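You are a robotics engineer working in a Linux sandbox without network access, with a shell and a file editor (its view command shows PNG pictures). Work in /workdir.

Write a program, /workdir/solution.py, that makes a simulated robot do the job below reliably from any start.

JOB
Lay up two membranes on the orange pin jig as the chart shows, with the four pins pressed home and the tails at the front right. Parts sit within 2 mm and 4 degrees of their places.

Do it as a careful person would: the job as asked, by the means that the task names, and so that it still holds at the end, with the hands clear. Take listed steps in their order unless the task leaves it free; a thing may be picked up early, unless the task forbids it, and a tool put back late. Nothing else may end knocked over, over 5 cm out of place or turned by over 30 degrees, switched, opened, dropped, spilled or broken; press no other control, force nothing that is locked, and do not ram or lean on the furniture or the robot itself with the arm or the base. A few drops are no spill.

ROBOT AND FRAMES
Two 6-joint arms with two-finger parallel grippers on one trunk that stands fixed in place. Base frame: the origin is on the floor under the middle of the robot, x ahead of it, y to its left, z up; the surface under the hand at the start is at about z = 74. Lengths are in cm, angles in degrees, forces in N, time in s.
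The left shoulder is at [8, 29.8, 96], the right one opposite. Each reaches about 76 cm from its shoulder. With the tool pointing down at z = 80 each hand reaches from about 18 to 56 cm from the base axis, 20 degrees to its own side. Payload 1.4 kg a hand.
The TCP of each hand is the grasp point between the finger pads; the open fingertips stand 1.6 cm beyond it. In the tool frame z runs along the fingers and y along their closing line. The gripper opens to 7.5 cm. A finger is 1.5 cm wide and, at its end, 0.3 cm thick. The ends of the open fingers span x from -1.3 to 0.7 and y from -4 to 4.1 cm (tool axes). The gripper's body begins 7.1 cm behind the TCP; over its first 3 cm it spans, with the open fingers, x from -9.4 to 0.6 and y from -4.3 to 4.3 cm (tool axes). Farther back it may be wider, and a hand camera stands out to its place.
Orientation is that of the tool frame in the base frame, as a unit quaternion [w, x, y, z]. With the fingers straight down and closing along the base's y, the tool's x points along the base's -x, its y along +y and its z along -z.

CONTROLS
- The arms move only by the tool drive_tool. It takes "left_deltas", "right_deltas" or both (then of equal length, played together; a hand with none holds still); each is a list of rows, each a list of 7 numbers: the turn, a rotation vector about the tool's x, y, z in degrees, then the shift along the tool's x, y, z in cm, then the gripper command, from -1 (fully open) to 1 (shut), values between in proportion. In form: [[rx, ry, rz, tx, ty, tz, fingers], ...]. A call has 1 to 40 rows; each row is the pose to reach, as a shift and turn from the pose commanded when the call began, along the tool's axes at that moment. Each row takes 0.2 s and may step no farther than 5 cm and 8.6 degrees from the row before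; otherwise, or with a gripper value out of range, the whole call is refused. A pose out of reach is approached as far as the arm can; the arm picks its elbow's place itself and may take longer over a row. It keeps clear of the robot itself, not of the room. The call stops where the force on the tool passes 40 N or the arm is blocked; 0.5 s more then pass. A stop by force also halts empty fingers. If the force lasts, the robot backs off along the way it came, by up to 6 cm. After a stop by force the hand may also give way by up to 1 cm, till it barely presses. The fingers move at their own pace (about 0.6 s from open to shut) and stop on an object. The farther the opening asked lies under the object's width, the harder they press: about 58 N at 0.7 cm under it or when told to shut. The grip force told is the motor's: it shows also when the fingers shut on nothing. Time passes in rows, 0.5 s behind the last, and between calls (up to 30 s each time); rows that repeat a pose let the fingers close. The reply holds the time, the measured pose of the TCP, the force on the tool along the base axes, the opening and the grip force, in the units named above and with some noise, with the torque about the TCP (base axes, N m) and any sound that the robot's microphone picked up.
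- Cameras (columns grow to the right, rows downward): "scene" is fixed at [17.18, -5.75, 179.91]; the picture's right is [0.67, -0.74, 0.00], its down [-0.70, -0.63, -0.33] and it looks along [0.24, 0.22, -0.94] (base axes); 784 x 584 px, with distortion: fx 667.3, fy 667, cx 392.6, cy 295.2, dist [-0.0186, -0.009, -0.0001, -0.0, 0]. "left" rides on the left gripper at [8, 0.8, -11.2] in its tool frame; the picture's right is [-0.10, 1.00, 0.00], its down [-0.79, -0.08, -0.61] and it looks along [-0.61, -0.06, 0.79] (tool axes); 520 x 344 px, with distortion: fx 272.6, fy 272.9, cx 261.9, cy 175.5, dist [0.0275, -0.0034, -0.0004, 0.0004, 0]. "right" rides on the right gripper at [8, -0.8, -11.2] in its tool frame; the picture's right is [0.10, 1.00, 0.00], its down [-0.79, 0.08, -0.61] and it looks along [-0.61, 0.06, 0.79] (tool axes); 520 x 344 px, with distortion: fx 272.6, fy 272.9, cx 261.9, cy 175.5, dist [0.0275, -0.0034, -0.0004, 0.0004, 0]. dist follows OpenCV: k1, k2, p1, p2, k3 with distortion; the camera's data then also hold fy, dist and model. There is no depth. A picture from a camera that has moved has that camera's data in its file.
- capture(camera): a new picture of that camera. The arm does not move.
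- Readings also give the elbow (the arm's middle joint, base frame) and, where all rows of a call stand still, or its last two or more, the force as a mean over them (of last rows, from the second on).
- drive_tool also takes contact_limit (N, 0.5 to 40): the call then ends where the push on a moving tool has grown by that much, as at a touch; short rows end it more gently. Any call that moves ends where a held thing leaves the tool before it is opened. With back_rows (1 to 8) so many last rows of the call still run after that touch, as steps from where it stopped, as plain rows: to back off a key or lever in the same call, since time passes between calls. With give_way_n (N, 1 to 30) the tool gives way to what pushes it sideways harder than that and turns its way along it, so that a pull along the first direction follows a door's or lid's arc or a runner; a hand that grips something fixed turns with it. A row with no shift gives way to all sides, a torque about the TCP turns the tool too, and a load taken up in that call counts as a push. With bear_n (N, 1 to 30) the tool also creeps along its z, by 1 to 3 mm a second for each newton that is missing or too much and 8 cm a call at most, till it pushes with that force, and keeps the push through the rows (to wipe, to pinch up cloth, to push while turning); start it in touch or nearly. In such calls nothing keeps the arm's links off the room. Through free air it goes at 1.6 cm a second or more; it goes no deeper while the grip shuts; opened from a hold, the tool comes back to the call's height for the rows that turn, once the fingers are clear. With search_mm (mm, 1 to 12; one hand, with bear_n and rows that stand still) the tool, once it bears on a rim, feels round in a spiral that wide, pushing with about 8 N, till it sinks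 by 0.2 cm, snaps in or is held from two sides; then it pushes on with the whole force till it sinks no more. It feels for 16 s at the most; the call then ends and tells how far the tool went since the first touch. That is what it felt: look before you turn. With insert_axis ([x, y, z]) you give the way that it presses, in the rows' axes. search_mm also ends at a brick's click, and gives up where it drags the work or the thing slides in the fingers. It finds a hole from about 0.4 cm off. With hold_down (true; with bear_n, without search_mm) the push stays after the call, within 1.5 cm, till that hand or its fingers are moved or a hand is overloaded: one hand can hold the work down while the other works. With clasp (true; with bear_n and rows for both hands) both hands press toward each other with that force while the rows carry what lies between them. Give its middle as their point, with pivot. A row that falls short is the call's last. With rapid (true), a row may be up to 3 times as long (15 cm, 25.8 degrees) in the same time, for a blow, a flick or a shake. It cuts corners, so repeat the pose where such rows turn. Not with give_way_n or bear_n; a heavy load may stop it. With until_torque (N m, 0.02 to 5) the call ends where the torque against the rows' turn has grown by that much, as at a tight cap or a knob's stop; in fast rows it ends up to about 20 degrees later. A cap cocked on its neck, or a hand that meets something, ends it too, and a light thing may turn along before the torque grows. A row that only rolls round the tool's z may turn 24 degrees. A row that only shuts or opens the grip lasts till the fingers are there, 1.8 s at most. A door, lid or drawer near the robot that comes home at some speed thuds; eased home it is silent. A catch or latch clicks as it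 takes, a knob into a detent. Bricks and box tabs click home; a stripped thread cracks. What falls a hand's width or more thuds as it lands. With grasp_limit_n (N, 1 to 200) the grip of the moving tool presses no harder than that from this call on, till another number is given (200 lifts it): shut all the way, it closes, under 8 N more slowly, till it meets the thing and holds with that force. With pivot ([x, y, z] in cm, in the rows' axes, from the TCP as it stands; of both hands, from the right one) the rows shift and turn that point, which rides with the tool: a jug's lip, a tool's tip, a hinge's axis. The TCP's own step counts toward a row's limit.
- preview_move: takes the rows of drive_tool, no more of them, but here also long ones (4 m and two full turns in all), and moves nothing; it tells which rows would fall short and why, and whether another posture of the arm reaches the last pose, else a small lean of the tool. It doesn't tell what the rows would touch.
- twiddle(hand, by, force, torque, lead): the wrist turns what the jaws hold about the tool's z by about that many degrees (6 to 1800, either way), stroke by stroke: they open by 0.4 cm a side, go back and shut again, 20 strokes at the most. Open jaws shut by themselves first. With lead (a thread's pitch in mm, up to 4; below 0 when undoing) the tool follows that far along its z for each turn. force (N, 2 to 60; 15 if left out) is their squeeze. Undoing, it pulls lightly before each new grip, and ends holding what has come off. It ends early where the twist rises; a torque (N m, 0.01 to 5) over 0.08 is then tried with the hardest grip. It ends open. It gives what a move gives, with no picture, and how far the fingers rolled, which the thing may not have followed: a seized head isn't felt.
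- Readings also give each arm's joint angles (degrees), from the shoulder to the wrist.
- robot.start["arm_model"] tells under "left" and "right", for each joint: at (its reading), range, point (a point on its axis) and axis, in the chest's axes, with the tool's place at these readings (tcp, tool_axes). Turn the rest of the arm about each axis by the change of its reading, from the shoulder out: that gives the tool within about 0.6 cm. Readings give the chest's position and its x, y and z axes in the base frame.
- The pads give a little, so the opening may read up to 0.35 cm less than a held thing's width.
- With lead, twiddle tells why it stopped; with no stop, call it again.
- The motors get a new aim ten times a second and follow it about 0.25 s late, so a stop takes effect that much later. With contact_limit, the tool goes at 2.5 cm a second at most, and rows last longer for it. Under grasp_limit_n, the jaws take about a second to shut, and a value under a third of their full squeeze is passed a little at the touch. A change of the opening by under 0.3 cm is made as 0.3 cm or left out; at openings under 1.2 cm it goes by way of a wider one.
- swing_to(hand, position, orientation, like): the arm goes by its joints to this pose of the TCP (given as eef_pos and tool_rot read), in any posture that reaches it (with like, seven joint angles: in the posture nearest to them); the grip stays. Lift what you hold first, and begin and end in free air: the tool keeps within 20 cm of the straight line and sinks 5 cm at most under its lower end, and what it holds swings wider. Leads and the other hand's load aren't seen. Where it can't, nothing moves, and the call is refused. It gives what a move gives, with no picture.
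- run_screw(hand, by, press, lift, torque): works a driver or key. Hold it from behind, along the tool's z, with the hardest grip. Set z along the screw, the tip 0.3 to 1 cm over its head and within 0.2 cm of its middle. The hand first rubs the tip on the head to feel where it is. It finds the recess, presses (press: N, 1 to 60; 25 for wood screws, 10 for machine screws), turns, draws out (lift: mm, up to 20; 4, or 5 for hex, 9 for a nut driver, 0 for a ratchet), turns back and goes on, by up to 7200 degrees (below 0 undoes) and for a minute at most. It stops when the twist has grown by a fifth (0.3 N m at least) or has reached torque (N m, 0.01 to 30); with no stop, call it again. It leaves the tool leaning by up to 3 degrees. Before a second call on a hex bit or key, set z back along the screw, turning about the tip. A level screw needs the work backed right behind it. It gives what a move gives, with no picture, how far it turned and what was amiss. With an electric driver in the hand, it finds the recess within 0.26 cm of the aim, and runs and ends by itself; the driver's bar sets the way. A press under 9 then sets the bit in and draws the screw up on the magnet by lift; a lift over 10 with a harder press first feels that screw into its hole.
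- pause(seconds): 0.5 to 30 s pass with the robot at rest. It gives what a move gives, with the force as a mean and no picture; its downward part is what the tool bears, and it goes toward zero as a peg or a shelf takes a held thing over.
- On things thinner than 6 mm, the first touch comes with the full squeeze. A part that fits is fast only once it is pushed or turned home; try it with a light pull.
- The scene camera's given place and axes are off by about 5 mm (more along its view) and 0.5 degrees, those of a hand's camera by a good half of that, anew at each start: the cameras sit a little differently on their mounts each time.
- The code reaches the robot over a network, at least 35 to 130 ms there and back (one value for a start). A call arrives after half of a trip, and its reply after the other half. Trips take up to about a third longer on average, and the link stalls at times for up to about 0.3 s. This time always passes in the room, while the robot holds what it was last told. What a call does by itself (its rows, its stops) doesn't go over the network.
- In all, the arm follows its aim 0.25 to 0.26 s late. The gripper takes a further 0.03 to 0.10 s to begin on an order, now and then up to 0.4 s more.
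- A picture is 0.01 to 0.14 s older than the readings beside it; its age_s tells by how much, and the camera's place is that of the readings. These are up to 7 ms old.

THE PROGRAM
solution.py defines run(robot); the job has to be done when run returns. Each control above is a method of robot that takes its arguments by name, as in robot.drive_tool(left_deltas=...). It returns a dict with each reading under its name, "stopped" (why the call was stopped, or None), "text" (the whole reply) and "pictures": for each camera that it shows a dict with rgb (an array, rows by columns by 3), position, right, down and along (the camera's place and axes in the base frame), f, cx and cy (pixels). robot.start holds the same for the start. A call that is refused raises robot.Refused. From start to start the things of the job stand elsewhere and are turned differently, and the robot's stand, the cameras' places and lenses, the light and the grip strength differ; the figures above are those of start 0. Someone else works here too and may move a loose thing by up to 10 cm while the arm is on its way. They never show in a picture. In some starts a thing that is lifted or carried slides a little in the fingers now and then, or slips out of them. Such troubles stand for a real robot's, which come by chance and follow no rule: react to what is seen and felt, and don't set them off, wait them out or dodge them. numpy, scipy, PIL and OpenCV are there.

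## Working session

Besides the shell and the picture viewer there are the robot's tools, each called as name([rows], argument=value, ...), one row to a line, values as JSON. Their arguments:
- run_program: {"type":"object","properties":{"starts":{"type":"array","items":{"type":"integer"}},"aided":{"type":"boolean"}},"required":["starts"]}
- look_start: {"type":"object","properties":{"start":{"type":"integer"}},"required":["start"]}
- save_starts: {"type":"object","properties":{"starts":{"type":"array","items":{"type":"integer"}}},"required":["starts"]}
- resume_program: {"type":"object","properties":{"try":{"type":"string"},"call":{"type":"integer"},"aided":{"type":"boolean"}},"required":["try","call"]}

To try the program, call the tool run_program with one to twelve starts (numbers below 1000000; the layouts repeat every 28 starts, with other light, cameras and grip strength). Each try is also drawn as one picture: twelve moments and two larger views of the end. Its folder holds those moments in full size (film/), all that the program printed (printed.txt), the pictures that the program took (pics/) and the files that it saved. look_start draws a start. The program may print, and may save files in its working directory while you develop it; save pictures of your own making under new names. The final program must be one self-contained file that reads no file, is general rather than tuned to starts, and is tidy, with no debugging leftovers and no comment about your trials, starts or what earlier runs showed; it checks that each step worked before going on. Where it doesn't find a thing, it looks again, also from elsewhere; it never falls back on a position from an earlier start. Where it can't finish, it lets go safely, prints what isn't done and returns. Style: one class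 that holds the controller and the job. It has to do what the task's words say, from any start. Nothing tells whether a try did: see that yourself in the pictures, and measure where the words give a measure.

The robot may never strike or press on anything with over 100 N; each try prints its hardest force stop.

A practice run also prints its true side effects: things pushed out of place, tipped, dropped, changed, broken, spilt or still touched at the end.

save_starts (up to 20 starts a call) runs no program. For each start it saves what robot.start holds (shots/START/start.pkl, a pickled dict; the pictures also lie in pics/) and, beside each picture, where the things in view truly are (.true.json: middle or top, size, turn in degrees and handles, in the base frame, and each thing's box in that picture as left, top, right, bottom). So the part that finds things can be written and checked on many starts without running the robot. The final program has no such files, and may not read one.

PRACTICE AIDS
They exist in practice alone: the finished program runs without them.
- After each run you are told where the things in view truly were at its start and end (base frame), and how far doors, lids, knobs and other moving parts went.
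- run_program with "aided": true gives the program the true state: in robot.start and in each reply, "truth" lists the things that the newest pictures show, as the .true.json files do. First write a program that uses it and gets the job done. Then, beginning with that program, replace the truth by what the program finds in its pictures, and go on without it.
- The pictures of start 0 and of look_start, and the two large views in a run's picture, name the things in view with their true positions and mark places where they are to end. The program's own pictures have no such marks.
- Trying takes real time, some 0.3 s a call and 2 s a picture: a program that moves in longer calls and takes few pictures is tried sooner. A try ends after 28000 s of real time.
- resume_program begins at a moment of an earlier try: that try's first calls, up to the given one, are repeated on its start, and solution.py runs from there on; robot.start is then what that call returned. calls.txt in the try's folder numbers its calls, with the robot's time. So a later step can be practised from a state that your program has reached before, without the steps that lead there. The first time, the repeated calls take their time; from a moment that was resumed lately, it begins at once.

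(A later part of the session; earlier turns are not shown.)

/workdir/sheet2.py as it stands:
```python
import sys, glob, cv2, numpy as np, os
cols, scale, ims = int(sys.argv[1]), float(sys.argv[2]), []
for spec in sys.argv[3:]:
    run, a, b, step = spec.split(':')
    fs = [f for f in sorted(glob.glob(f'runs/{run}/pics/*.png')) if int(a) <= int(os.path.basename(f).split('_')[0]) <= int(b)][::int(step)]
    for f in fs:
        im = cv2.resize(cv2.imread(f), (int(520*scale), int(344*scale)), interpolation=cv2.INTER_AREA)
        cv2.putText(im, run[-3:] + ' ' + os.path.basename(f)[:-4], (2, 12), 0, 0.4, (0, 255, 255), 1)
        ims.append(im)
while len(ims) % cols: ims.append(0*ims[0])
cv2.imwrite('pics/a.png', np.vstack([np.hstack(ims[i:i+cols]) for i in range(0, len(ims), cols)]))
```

```bash
cd /workdir && cat > meas.py <<'EOF'
import numpy as np
# start | jig x y yaw | clear x2, green x2, white x2 (x y) | pins x4 (x y); film yaws were all within 1 degree of the jig's
D = """200 38.5 19 -90 42.7 18.3 34.3 18.4 42.7 18.3 34.2 18.4 42.7 20.2 34.4 20.2 35.6 12.3 44 12.3 35.6 28.1 44 28.1
201 43.5 9 -90 47.8 8.3 39.4 8.3 47.8 8.3 39.3 8.3 47.8 10.2 39.4 10.2 40.6 2.3 49.1 18.1 49.1 2.3 40.7 18.1
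202 43.5 14 -90 47.7 13.3 39.4 13.2 47.7 13.3 39.3 13.3 47.7 15.1 39.4 15.2 49 23.1 49 7.3 40.6 23.1 40.6 7.3
203 49.3 8.7 -90 53.5 7.9 45.1 8 53.5 8 45.1 8 53.5 9.9 45 9.9 54.8 17.8 54.8 2 46.4 17.8 46.4 2
204 43.5 -1 -90 47.7 -1.7 39.3 -1.7 39.3 -1.7 47.7 -1.7 47.8 .2 39.3 .2 40.6 8.1 49 8.1 40.6 -7.7 49 -7.7
205 51.5 10.1 -80 55.7 10.2 47.5 8.7 55.8 10.2 47.5 8.7 47.2 10.6 55.4 12.1 58.1 4.5 55.3 20.1 47 18.6 49.8 3
206 43.5 14 -90 47.7 13.3 39.4 13.3 47.7 13.3 39.4 13.3 47.7 15.2 39.4 15.2 49 23.1 49 7.3 40.6 23.1 40.6 7.3
207 43.5 14 -90 47.7 13.3 39.3 13.3 47.7 13.2 39.4 13.3 47.7 15.2 39.4 15.2 40.6 23.1 40.6 7.3 49 23.1 49 7.3
208 48.5 4 -90 52.7 3.3 44.3 3.3 52.8 3.3 44.3 3.2 52.8 5.2 44.4 5.2 54 13.1 54 -2.7 45.6 13.1 45.6 -2.7
209 48.5 4 -90 52.7 3.3 44.3 3.3 52.7 3.2 44.3 3.3 52.7 5.2 44.3 5.2 54 13.1 45.6 13.1 45.6 -2.7 54 -2.7
221 46.1 5.4 -92 50.3 4.6 41.9 4.9 50.2 4.5 41.8 5 50.4 6.5 42 6.9 42.9 -1.1 51.3 -1.5 43.6 14.6 52 14.3
226 50.5 3.4 -86 54.7 3 46.3 2.5 54.7 3 46.4 2.5 54.6 4.9 46.2 4.4 56.4 -2.9 47 12.3 55.4 12.8 48 -3.4
210 43.6 19 -90 39.4 18.3 47.8 18.3 47.8 18.3 39.4 18.3 39.4 20.2 47.7 20.1 49.1 12.3 49.1 28.1 40.7 28.1 40.7 12.3
211 48.8 3.8 -90 53 3.1 44.6 3.1 52.9 3.1 44.6 3.1 53 5 44.6 5.1 54.3 12.9 54.3 -2.9 45.9 12.9 45.9 -2.9
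212 38.5 9 -90 42.7 8.3 34.3 8.3 42.7 8.3 34.3 8.3 42.7 10.2 34.2 10.2 35.6 2.3 44 18.1 35.6 18.1 44 2.3
213 48.5 4 -90 52.7 3.2 44.3 3.3 52.7 3.2 44.3 3.3 44.3 5.2 52.7 5.1 45.6 13.1 54 13.1 45.6 -2.7 54 -2.7
214 43.5 14 -90 47.7 13.3 39.4 13.3 47.8 13.3 39.4 13.3 39.4 15.2 47.7 15.2 49 23.1 49 7.3 40.6 23.1 40.6 7.3
215 48.6 9 -90 52.8 8.3 44.4 8.3 52.7 8.2 44.4 8.3 52.7 10.1 44.4 10.2 54.1 18.1 54.1 2.3 45.7 18.1 45.7 2.3
216 47 5.9 -76 51.3 6.2 43.1 4.3 51.3 6.3 43.1 4.3 50.8 8.1 42.6 6.1 50.2 16.1 54 .8 42 14.1 45.8 -1.2
217 51.4 15.3 -89 55.7 14.6 47.2 14.5 55.6 14.6 47.2 14.5 55.6 16.6 47.2 16.4 56.8 24.4 57 8.6 48.4 24.3 48.6 8.5
218 49.9 4.6 -88 54.1 4.1 45.8 3.8 54.1 4.1 45.7 3.7 45.7 5.7 54 5.9 55 13.9 46.6 13.6 47.3 -2.2 55.7 -1.9
219 48.6 19 -90 52.8 18.3 44.3 18.3 52.7 18.2 44.4 18.3 44.5 20.2 52.8 20.2 54.1 28.1 54.1 12.3 45.7 28.1 45.7 12.3
220 45.8 7 -90 50 6.3 41.6 6.3 50 6.2 41.6 6.3 50.1 8.2 41.7 8.2 51.3 16.1 51.3 .3 42.9 16.1 42.9 .3
222 38.5 9 -90 42.8 8.3 34.3 8.3 42.8 8.2 34.4 8.3 42.8 10.2 34.3 10.2 44 2.3 35.7 18.1 35.6 2.3 44.1 18.1
223 48.5 14 -90 52.8 13.3 44.4 13.3 52.7 13.3 44.3 13.3 52.7 15.2 44.4 15.2 54 23.1 54 7.3 45.6 7.3 45.7 23.1
224 44.7 17.7 -88 48.9 17.1 40.5 16.8 48.9 17.1 40.5 16.9 48.8 19 40.5 18.8 49.9 27 50.4 11.2 41.5 26.7 42 10.9
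225 53.8 1.6 -87 58.1 1.1 49.7 .7 58 1.1 49.7 .6 57.9 3 49.5 2.6 58.8 11 50.4 10.5 51.3 -5.3 59.7 -4.8
227 43.5 9 -90 47.7 8.3 39.3 8.3 47.8 8.3 39.3 8.3 47.7 10.2 39.4 10.2 40.6 2.3 49 18.1 49 2.3 40.7 18.1
249 46.4 4.9 -88 50.6 4.4 42.2 4.1 50.7 4.4 42.2 4.1 50.5 6.3 42.2 6 43.7 -1.8 52.1 -1.6 43.2 13.9 51.6 14.2
254 51.5 4.5 -88 55.8 4 47.4 3.6 55.7 4 47.3 3.7 55.6 5.8 47.3 5.6 57.3 -2 56.7 13.8 48.3 13.5 48.9 -2.3
233 51.6 10.2 -80 55.9 10.2 47.6 8.8 55.9 10.2 47.7 8.7 47.2 10.6 55.6 12.1 55.5 20.1 47.2 18.6 58.2 4.5 50 3.1
245 51.7 16.3 -89 56 15.7 47.6 15.4 55.9 15.7 47.5 15.5 56 17.5 47.5 17.4 57.4 9.7 57.1 25.5 48.6 25.3 49 9.5
239 48.5 4 -90 52.8 3.3 44.3 3.2 52.7 3.3 44.3 3.3 52.8 5.2 44.3 5.1 54 13.1 54 -2.7 45.6 13.1 45.6 -2.7
277 46.9 4.7 -87 51.1 4.2 42.7 3.8 51.1 4.2 42.7 3.8 42.7 5.8 51.1 6.1 44.3 -2.1 52.7 -1.7 43.6 13.7 52 14
282 50.5 4.4 -86 54.8 4 46.4 3.4 54.8 4 46.4 3.4 46.2 5.3 54.7 5.8 47 13.3 56.5 -1.9 55.4 13.9 48.1 -2.5
228 38.6 19 -90 42.9 18.3 34.4 18.3 42.8 18.3 34.4 18.3 42.8 20.2 34.4 20.1 35.7 12.3 44.2 28 44.1 12.2 35.8 28.1"""
worst = []
for line in D.splitlines():
    v = np.array(line.split(), float); a = np.radians(v[3]); R = np.array([[np.cos(a), -np.sin(a)], [np.sin(a), np.cos(a)]])
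    p = (v[4:].reshape(-1, 2) - v[1:3]) @ R
    places = [(0.7, s) for s in (-4.2, 4.2)], [(0.7, s) for s in (-4.2, 4.2)], [(-1.2, s) for s in (-4.2, 4.2)], [(-1.2 + x, s + 1.3) for x in (-7.9, 7.9) for s in (-4.2, 4.2)]
    e = [np.linalg.norm(g[:, None] - np.array(q), axis=2).min(0).max() for g, q in zip((p[:2], p[2:4], p[4:6], p[6:]), places)]
    worst.append((round(10 * max(e[:3]), 1), round(10 * e[3], 1), int(v[0])))
print(len(worst), 'films mm', sorted(worst)[-3:], 'pins mm', sorted(worst, key=lambda w: w[1])[-3:])
EOF
python3 meas.py; python3 sig.py 081 | cut -c1-900; md5sum solution.py final.py runs/081_start228/solution.py
```

```text
36 films mm [(np.float64(1.4), np.float64(1.0), 222), (np.float64(1.5), np.float64(1.0), 245), (np.float64(1.7), np.float64(1.2), 221)] pins mm [(np.float64(1.3), np.float64(1.1), 277), (np.float64(1.7), np.float64(1.2), 221), (np.float64(1.0), np.float64(1.4), 228)]
081_start223 S003 ^1 ^1 l12(34,12)x5 l25(54,23)x15 l63(33,9)x5 l76(54,7)x8 ^1 l101(31,2)x4 l111(45,23)x10 l137(32,5)x5 l150(45,7)x6 l167(47,45)x6 l184(53,16)x3 ^1 r197(51,-16)x4 r210(58,-18)x6 r227(44,15)x5 ^1 l245(55,39)x6 l261(53,15)x4 ^1 l276(38,-16)x5 l289(44,18)x5 ^1 l306(40,50)x5 l319(53,15)x5 ^1 ^1 r339(48,-20)x5 r352(44,14)x5 ^1
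081_start224 S005 ^1 ^1 l14(31,27)x5 l27(54,28)x5 l43(31,24)x5 l56(54,13)x6 l74(31,21)x5 l86(45,28)x5 l102(32,17)x5 l114(46,13)x6 l132(48,46)x5 l146(52,20)x6 ^1 r167(49,-14)x4 ^1 l185(59,30)x2 l191(55,28)x1 l194(58,19)x3 l202(54,17)x1 r207(56,-17)x4 r219(41,13)x5 ^1 l235(56,42)x4 l248(48,18)x8 ^1 l271(38,-14)x5 l285(41,19)x4 ^1 l299(40,50)x5 l312(48,19)x6 ^1 r332(46,-20)x5 r345(41,12)x7 ^1
081_start225 S003 ^1 ^1 l13(37,7)x5 l26(59,8)x6 r45(36,-3)x5 r58(60,-8)x5 l75(37,4)x5 l88(51,9)x9 r114(37,-0)x6 r129(52,-8)x5 r144(51,-30)x4 r157(56,-35)x4 r169(50,-4)x6 ^1 r189(61,-16)x3 r197(60,-11)x5 l214(46,37)x5 l228(58,9)x6 ^1 r248(38,-32)x5 r262(50,-2)x3 ^1 l275(55,38)x5 l288(58,9)x3 ^1 r302(47,-31)x4 r313(49,0)x5 ^1 l331(37,35)x6 l346(58,9)x7 ^1
081_start227 S003 ^1 ^1 l12(29,12)x5 l25(49,18)x9 ^1 l52(29,8)x4 l63(49,1)x6 ^1 l83(29,5)x4 l93(41,17)x5 ^1 l111(29,15)x4 l121(41,1)x6 l139(39,39)x5 l153(48,9)x3 ^1 r168(54,-23)x4 r181(39,10)x6 ^1 ^1 l204(48,39)x4 l216(48,8)x4 ^1 r231(35,-21)x4 r243(39,8)x4 ^1 l259(30,39)x4 l270(48,9)x3 ^1 r284(44,-23)x5 r297(39,8)x6 ^1
081_start228 S004 ^2 ^2 ^1 ^1 ^1 l32(24,9)x6 l47(44,28)x8 l69(24,6)x5 l81(44,12)x9 l105(24,2)x5 l118(35,28)x6 l134(24,13)x5 l146(35,12)x6 l163(33,49)x4 l175(43,21)x4 ^1 r192(52,-5)x6 r209(34,22)x10 ^1 l237(33,-6)x4 l249(34,20)x3 ^1 l261(42,46)x4 l272(43,20)x3 ^1 l284(25,52)x5 l297(43,20)x5 ^1 l313(42,-3)x4 l325(34,23)x4 ^1
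081_start233 S003 ^1 ^1 l13(35,4)x5 l26(55,20)x10 l53(34,-2)x5 l66(58,4)x6 ^1 l86(35,1)x4 l96(47,18)x5 ^1 l114(34,-6)x4 l124(50,2)x6 l142(47,46)x6 l158(55,17)x5 ^1 r177(49,-19)x4 r190(55,-24)x5 r204(48,6)x3 ^1 l217(57,40)x4 l230(47,10)x4 ^1 l244(36,-18)x4 l256(55,15)x3 ^1 l269(38,45)x4 l280(55,17)x3 ^1 ^1 r296(45,-25)x3 r305(48,6)x7 ^1
081_start239 S004 ^1 ^1 l14(33,-0)x6 l29(54,13)x6 l47(32,-3)x5 l60(53,-3)x6 ^1 l80(32,-7)x5 l92(46,13)x14 r129(31,-9)x5 r141(45,-2)x6 l160(53,38)x4 l172(53,7)x5 ^1 r190(57,-21)x4 r204(44,6)x4 ^1 r218(40,-30)x4 r230(44,3)x4 ^1 l247(52,35)x10 l277(58,35)x5 l290(53,5)x4 ^1 l305(40,37)x4 l316(53,8)x3 ^1 r329(48,-25)x4 r341(44,5)x3 ^1
081_start245 S003 ^1 ^1 l12(38,12)x5 l26(59,28)x5 l41(38,15)x5 l53(59,12)x6 l71(38,9)x5 l84(50,28)x6 l102(39,5)x5 l114(51,12)x6 l132(47,51)x3 l141(44,49)x1 l145(49,51)x6 l161(57,20)x3 ^1 r175(47,-12)x12 ^1 l215(64,30)x2 l220(60,28)x1 l223(57,34)x3 l231(57,29)x1 r237(62,-18)x1 ^2 r246(62,-19)x5 r259(47,13)x6 ^1 l279(44,-7)x6 l295(48,22)x5 ^1 l312(58,54)x4 l323(56,17)x4 ^1 l337(40,48)x4 l349(56,17)x3 ^1 ^1 r364(53,-18)x3 r374(47,13)x7 ^2
081_start249 S004 ^1 ^1 r16(34,-7)x5 r29(42,-5)x6 l48(33,1)x9 l74(41,12)x5 r91(34,-4)x5 r104(50,-5)x5 ^1 l123(34,10)x5 l139(50,12)x6 ^1 ^1 l163(33,-1)x3 l173(47,4)x2 ^2 l188(57,16)x2 l193(52,18)x4 l206(43,19)x1 r210(53,-6)x3 r218(53,2)x1 r222(38,-8)x3 r230(45,-6)x1 r234(27,9)x4 ^1 l252(57,5)x1 l255(54,10)x1 l259(24,12)x3 l267(27,9)x1 ^1 l274(46,-4)x1 l277(51,0)x1 ^1 l287(54,4)x1 l290(55,23)x3 l298(52,17)x1 l302(26,8)x3 l310(29,6)x1 ^1 l317(51,-1)x1 l320(55,5)x1 l324(54,24)x3 l332(52,17)x1 ^1 l339(57,14)x1 l343(50,19)x1 l347(27,20)x3 l354(24,9)x1 l357(27,-6)x3 l365(34,-6)x1 ^1 l372(55,4)x2 l377(54,10)x1 l382(25,9)x3 l389(28,1)x1 ^1 l396(56,9)x2 l402(50,19)x1 l406(25,2)x3 l413(32,-4)x1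 l416(30,8)x3 l424(38,5)x1 l428(51,22)x3 l435(53,18)x1 l438(46,6)x3 l448(34,-1)x2 ^1 r460(53,-21)x4 r471(42,5)x4 ^1 l486(44,36)x5 l499(51,7)x4 ^1 l513(53,36)x4 l524(51,7)x3 ^1 r537(35,-23)x4 r548(42,5)x3 ^1 r
081_start254 S003 ^2 ^2 ^1 r25(33,-1)x4 r38(33,6)x5 r51(49,-9)x8 ^1 l76(32,11)x4 l87(46,7)x9 r112(33,2)x5 r124(60,-5)x15 ^1 r166(35,-11)x2 ^1 l178(37,-9)x2 l185(56,11)x22 ^1 ^1 r241(33,0)x3 r250(52,-0)x2 ^1 l264(62,17)x3 l271(50,18)x1 r277(60,-10)x3 r284(56,-5)x1 l289(57,12)x3 l296(46,9)x1 r301(53,-8)x3 r308(51,-4)x1 r311(42,-12)x3 r319(52,-6)x1 ^1 l328(59,8)x3 l336(52,13)x1 l339(30,20)x3 l346(29,9)x1 ^1 l354(52,-6)x3 l361(54,5)x1 l364(25,10)x3 l372(27,-1)x1 ^1 l378(55,3)x2 l383(51,14)x1 r388(24,-2)x2 r394(32,-10)x1 l398(50,13)x4 r410(42,-10)x4 l421(31,4)x3 l429(43,2)x5 ^1 l444(50,5)x2 l452(34,5)x2 ^1 l464(46,33)x4 l475(55,6)x6 ^1 r494(52,-28)x5 r507(47,2)x3 ^1 r519(32,-31)x1 r521(33,-28)x4 r532(49,8)x1 ^1 r537(47,4)x4 ^1 l552(55,33)x4 l564(55,6)x3 ^1 r577(41,-30)x1 r579(42,-26)x3 r588(47,4)x7 ^1 l609(36,34)x4 l620(55,8)x7 ^1
081_start277 S004 ^1 ^1 r16(34,-7)x5 r28(42,-5)x6 l47(33,4)x4 ^1 l63(33,1)x4 l73(41,12)x9 r99(33,-4)x5 r112(50,-5)x10 ^1 l141(34,10)x5 l157(50,12)x9 ^1 ^1 r186(33,-3)x3 r196(46,3)x2 ^1 ^1 l212(57,6)x2 l217(50,9)x1 l223(51,18)x3 l231(46,19)x1 l235(33,-7)x3 l243(40,-5)x1 r247(55,-4)x3 r255(55,0)x1 l259(52,14)x4 l269(48,13)x1 r273(38,-8)x3 r281(42,-7)x1 l285(47,14)x4 r297(40,-9)x3 r305(44,-7)x1 ^1 l313(57,3)x2 l319(55,7)x1 l323(27,10)x4 r336(43,-8)x3 r343(47,-5)x1 l347(44,17)x4 ^1 l361(45,-6)x2 ^2 l374(48,-3)x2 ^1 l383(55,21)x3 l390(53,17)x1 ^1 l398(57,14)x1 l401(52,17)x1 r405(24,5)x3 r413(32,1)x1 ^1 l423(51,20)x1 l428(28,18)x3 l435(26,7)x1 ^1 l441(56,3)x2 l446(54,11)x1 l450(25,8)x3 l457(28,2)x1 ^1 l464(56,10)x1 l467(51,17)x1 l472(25,3)x3 ^1 l483(50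,8)x4 l495(30,8)x3 l502(38,4)x1 l506(50,22)x3 l513(52,18)x1 l516(37,15)x4 ^1 l529(47,7)x2 l536(34,-1)x2 ^1 r548(53,-21)x4 r559(43,4)x3 ^1 l572(4
081_start282 S004 ^2 ^2 ^1 r26(33,2)x9 r51(49,-9)x6 ^1 l72(33,7)x4 l83(46,7)x6 r101(32,9)x5 r113(58,-7)x10 ^1 r145(35,-11)x2 l154(37,-9)x3 l164(54,9)x47 ^1 ^1 l273(33,5)x3 l283(52,1)x2 ^1 l293(61,15)x3 l301(50,17)x1 l305(55,6)x4 r317(56,-12)x3 r324(55,-3)x1 l329(54,13)x5 l340(46,11)x1 r345(43,-13)x3 r352(53,-8)x1 l357(48,15)x3 l364(43,11)x1 r368(47,-12)x3 r376(55,-5)x1 ^1 l384(50,-8)x3 ^1 l396(31,17)x3 l403(28,6)x1 ^1 l411(56,-2)x1 l414(56,10)x1 l417(26,8)x3 l424(29,-3)x1 ^1 l431(57,7)x2 l436(51,17)x1 r440(28,-3)x3 r447(34,-9)x1 l452(54,4)x3 l459(50,6)x1 l463(31,4)x3 l470(40,4)x1 l474(36,15)x3 l481(40,14)x1 l484(42,2)x6 l499(54,16)x6 ^1 l516(50,5)x3 l525(34,6)x2 ^1 r537(51,-26)x6 r552(46,3)x6 ^1 l571(45,35)x4 l582(54,8)x5 ^1 l599(55,33)x4 l611(47,4)x6 ^1 l628(33,-23)x4 l640(54,10)x5 ^1 l655(36,34)x4 l667(54,8)x3 ^1 r679(42,-27)x5 r692(47,4)x4 ^1
bb3b5ed7e39ee68337f4b3b43fd23dc1  solution.py
bb3b5ed7e39ee68337f4b3b43fd23dc1  final.py
bb3b5ed7e39ee68337f4b3b43fd23dc1  runs/081_start228/solution.py
```

View /workdir/runs/081_start282/film.png

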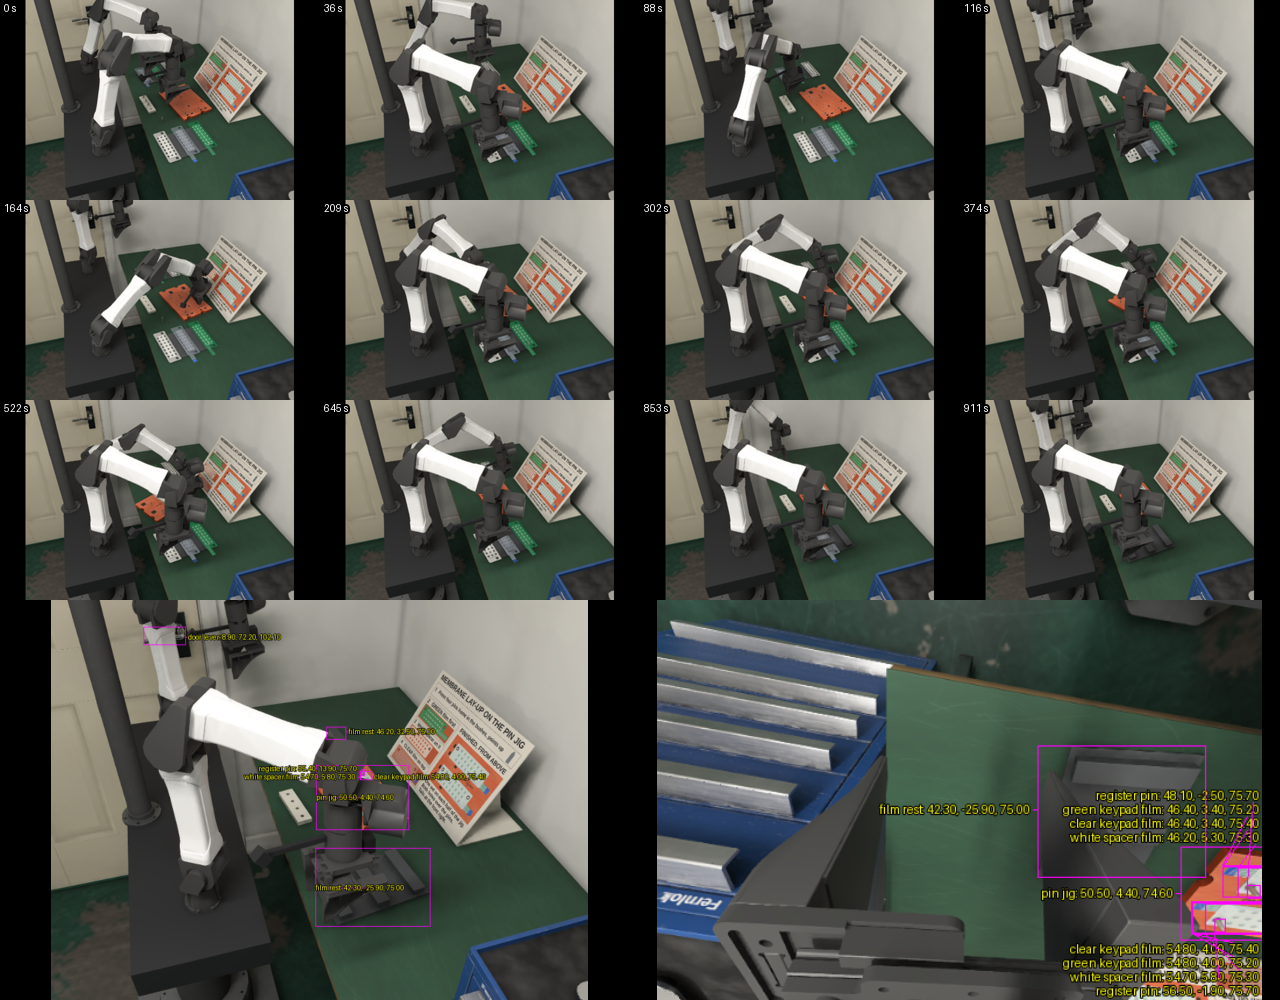

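```bash
cd /workdir && python3 sig.py 081 | grep -E "start(249|277)" | sed 's/.*\(.\{260\}\)$/\1/'; python3 sheet2.py 6 0.42 081_start245:237:252:1 081_start254:526:540:1 081_start224:167:184:2 081_start277:47:66:2
```

```text
x1 l428(51,22)x3 l435(53,18)x1 l438(46,6)x3 l448(34,-1)x2 ^1 r460(53,-21)x4 r471(42,5)x4 ^1 l486(44,36)x5 l499(51,7)x4 ^1 l513(53,36)x4 l524(51,7)x3 ^1 r537(35,-23)x4 r548(42,5)x3 ^1 r560(44,-22)x5 r573(42,5)x5 ^1 l588(34,40)x5 ^2 l607(42,24)x4 l618(50,9)x4 ^1
 l506(50,22)x3 l513(52,18)x1 l516(37,15)x4 ^1 l529(47,7)x2 l536(34,-1)x2 ^1 r548(53,-21)x4 r559(43,4)x3 ^1 l572(43,40)x5 l585(51,11)x3 ^1 l596(53,36)x6 l612(43,6)x3 ^1 l623(36,-19)x4 l635(51,9)x6 ^1 r653(44,-22)x5 r667(43,4)x3 ^1 l679(35,40)x4 l690(51,11)x7 ^1
```

View /workdir/pics/a.png

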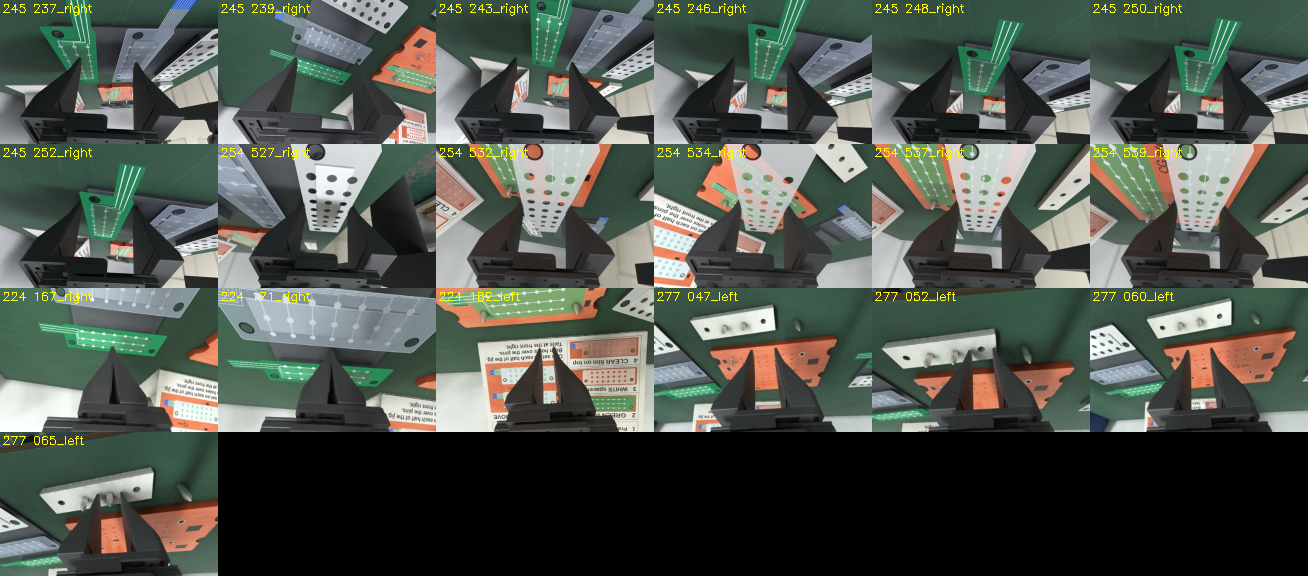

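```bash
cd /workdir && python3 sheet2.py 5 0.5 081_start249:596:632:1; md5sum solution.py; grep -c "" solution.py
```

```text
bb3b5ed7e39ee68337f4b3b43fd23dc1  solution.py
1899
```

View /workdir/pics/a.png

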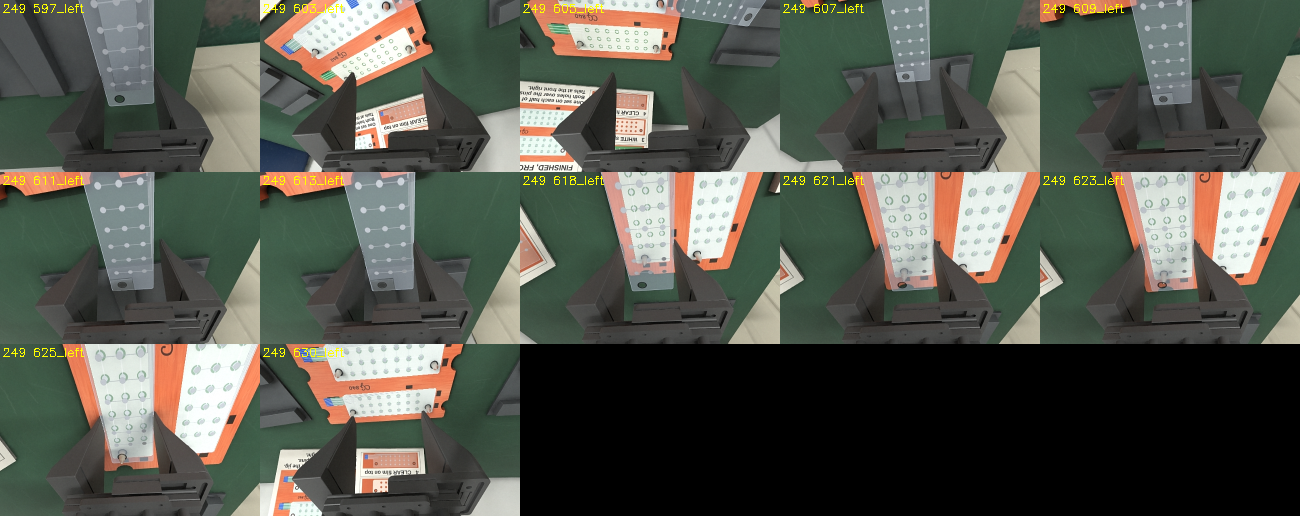

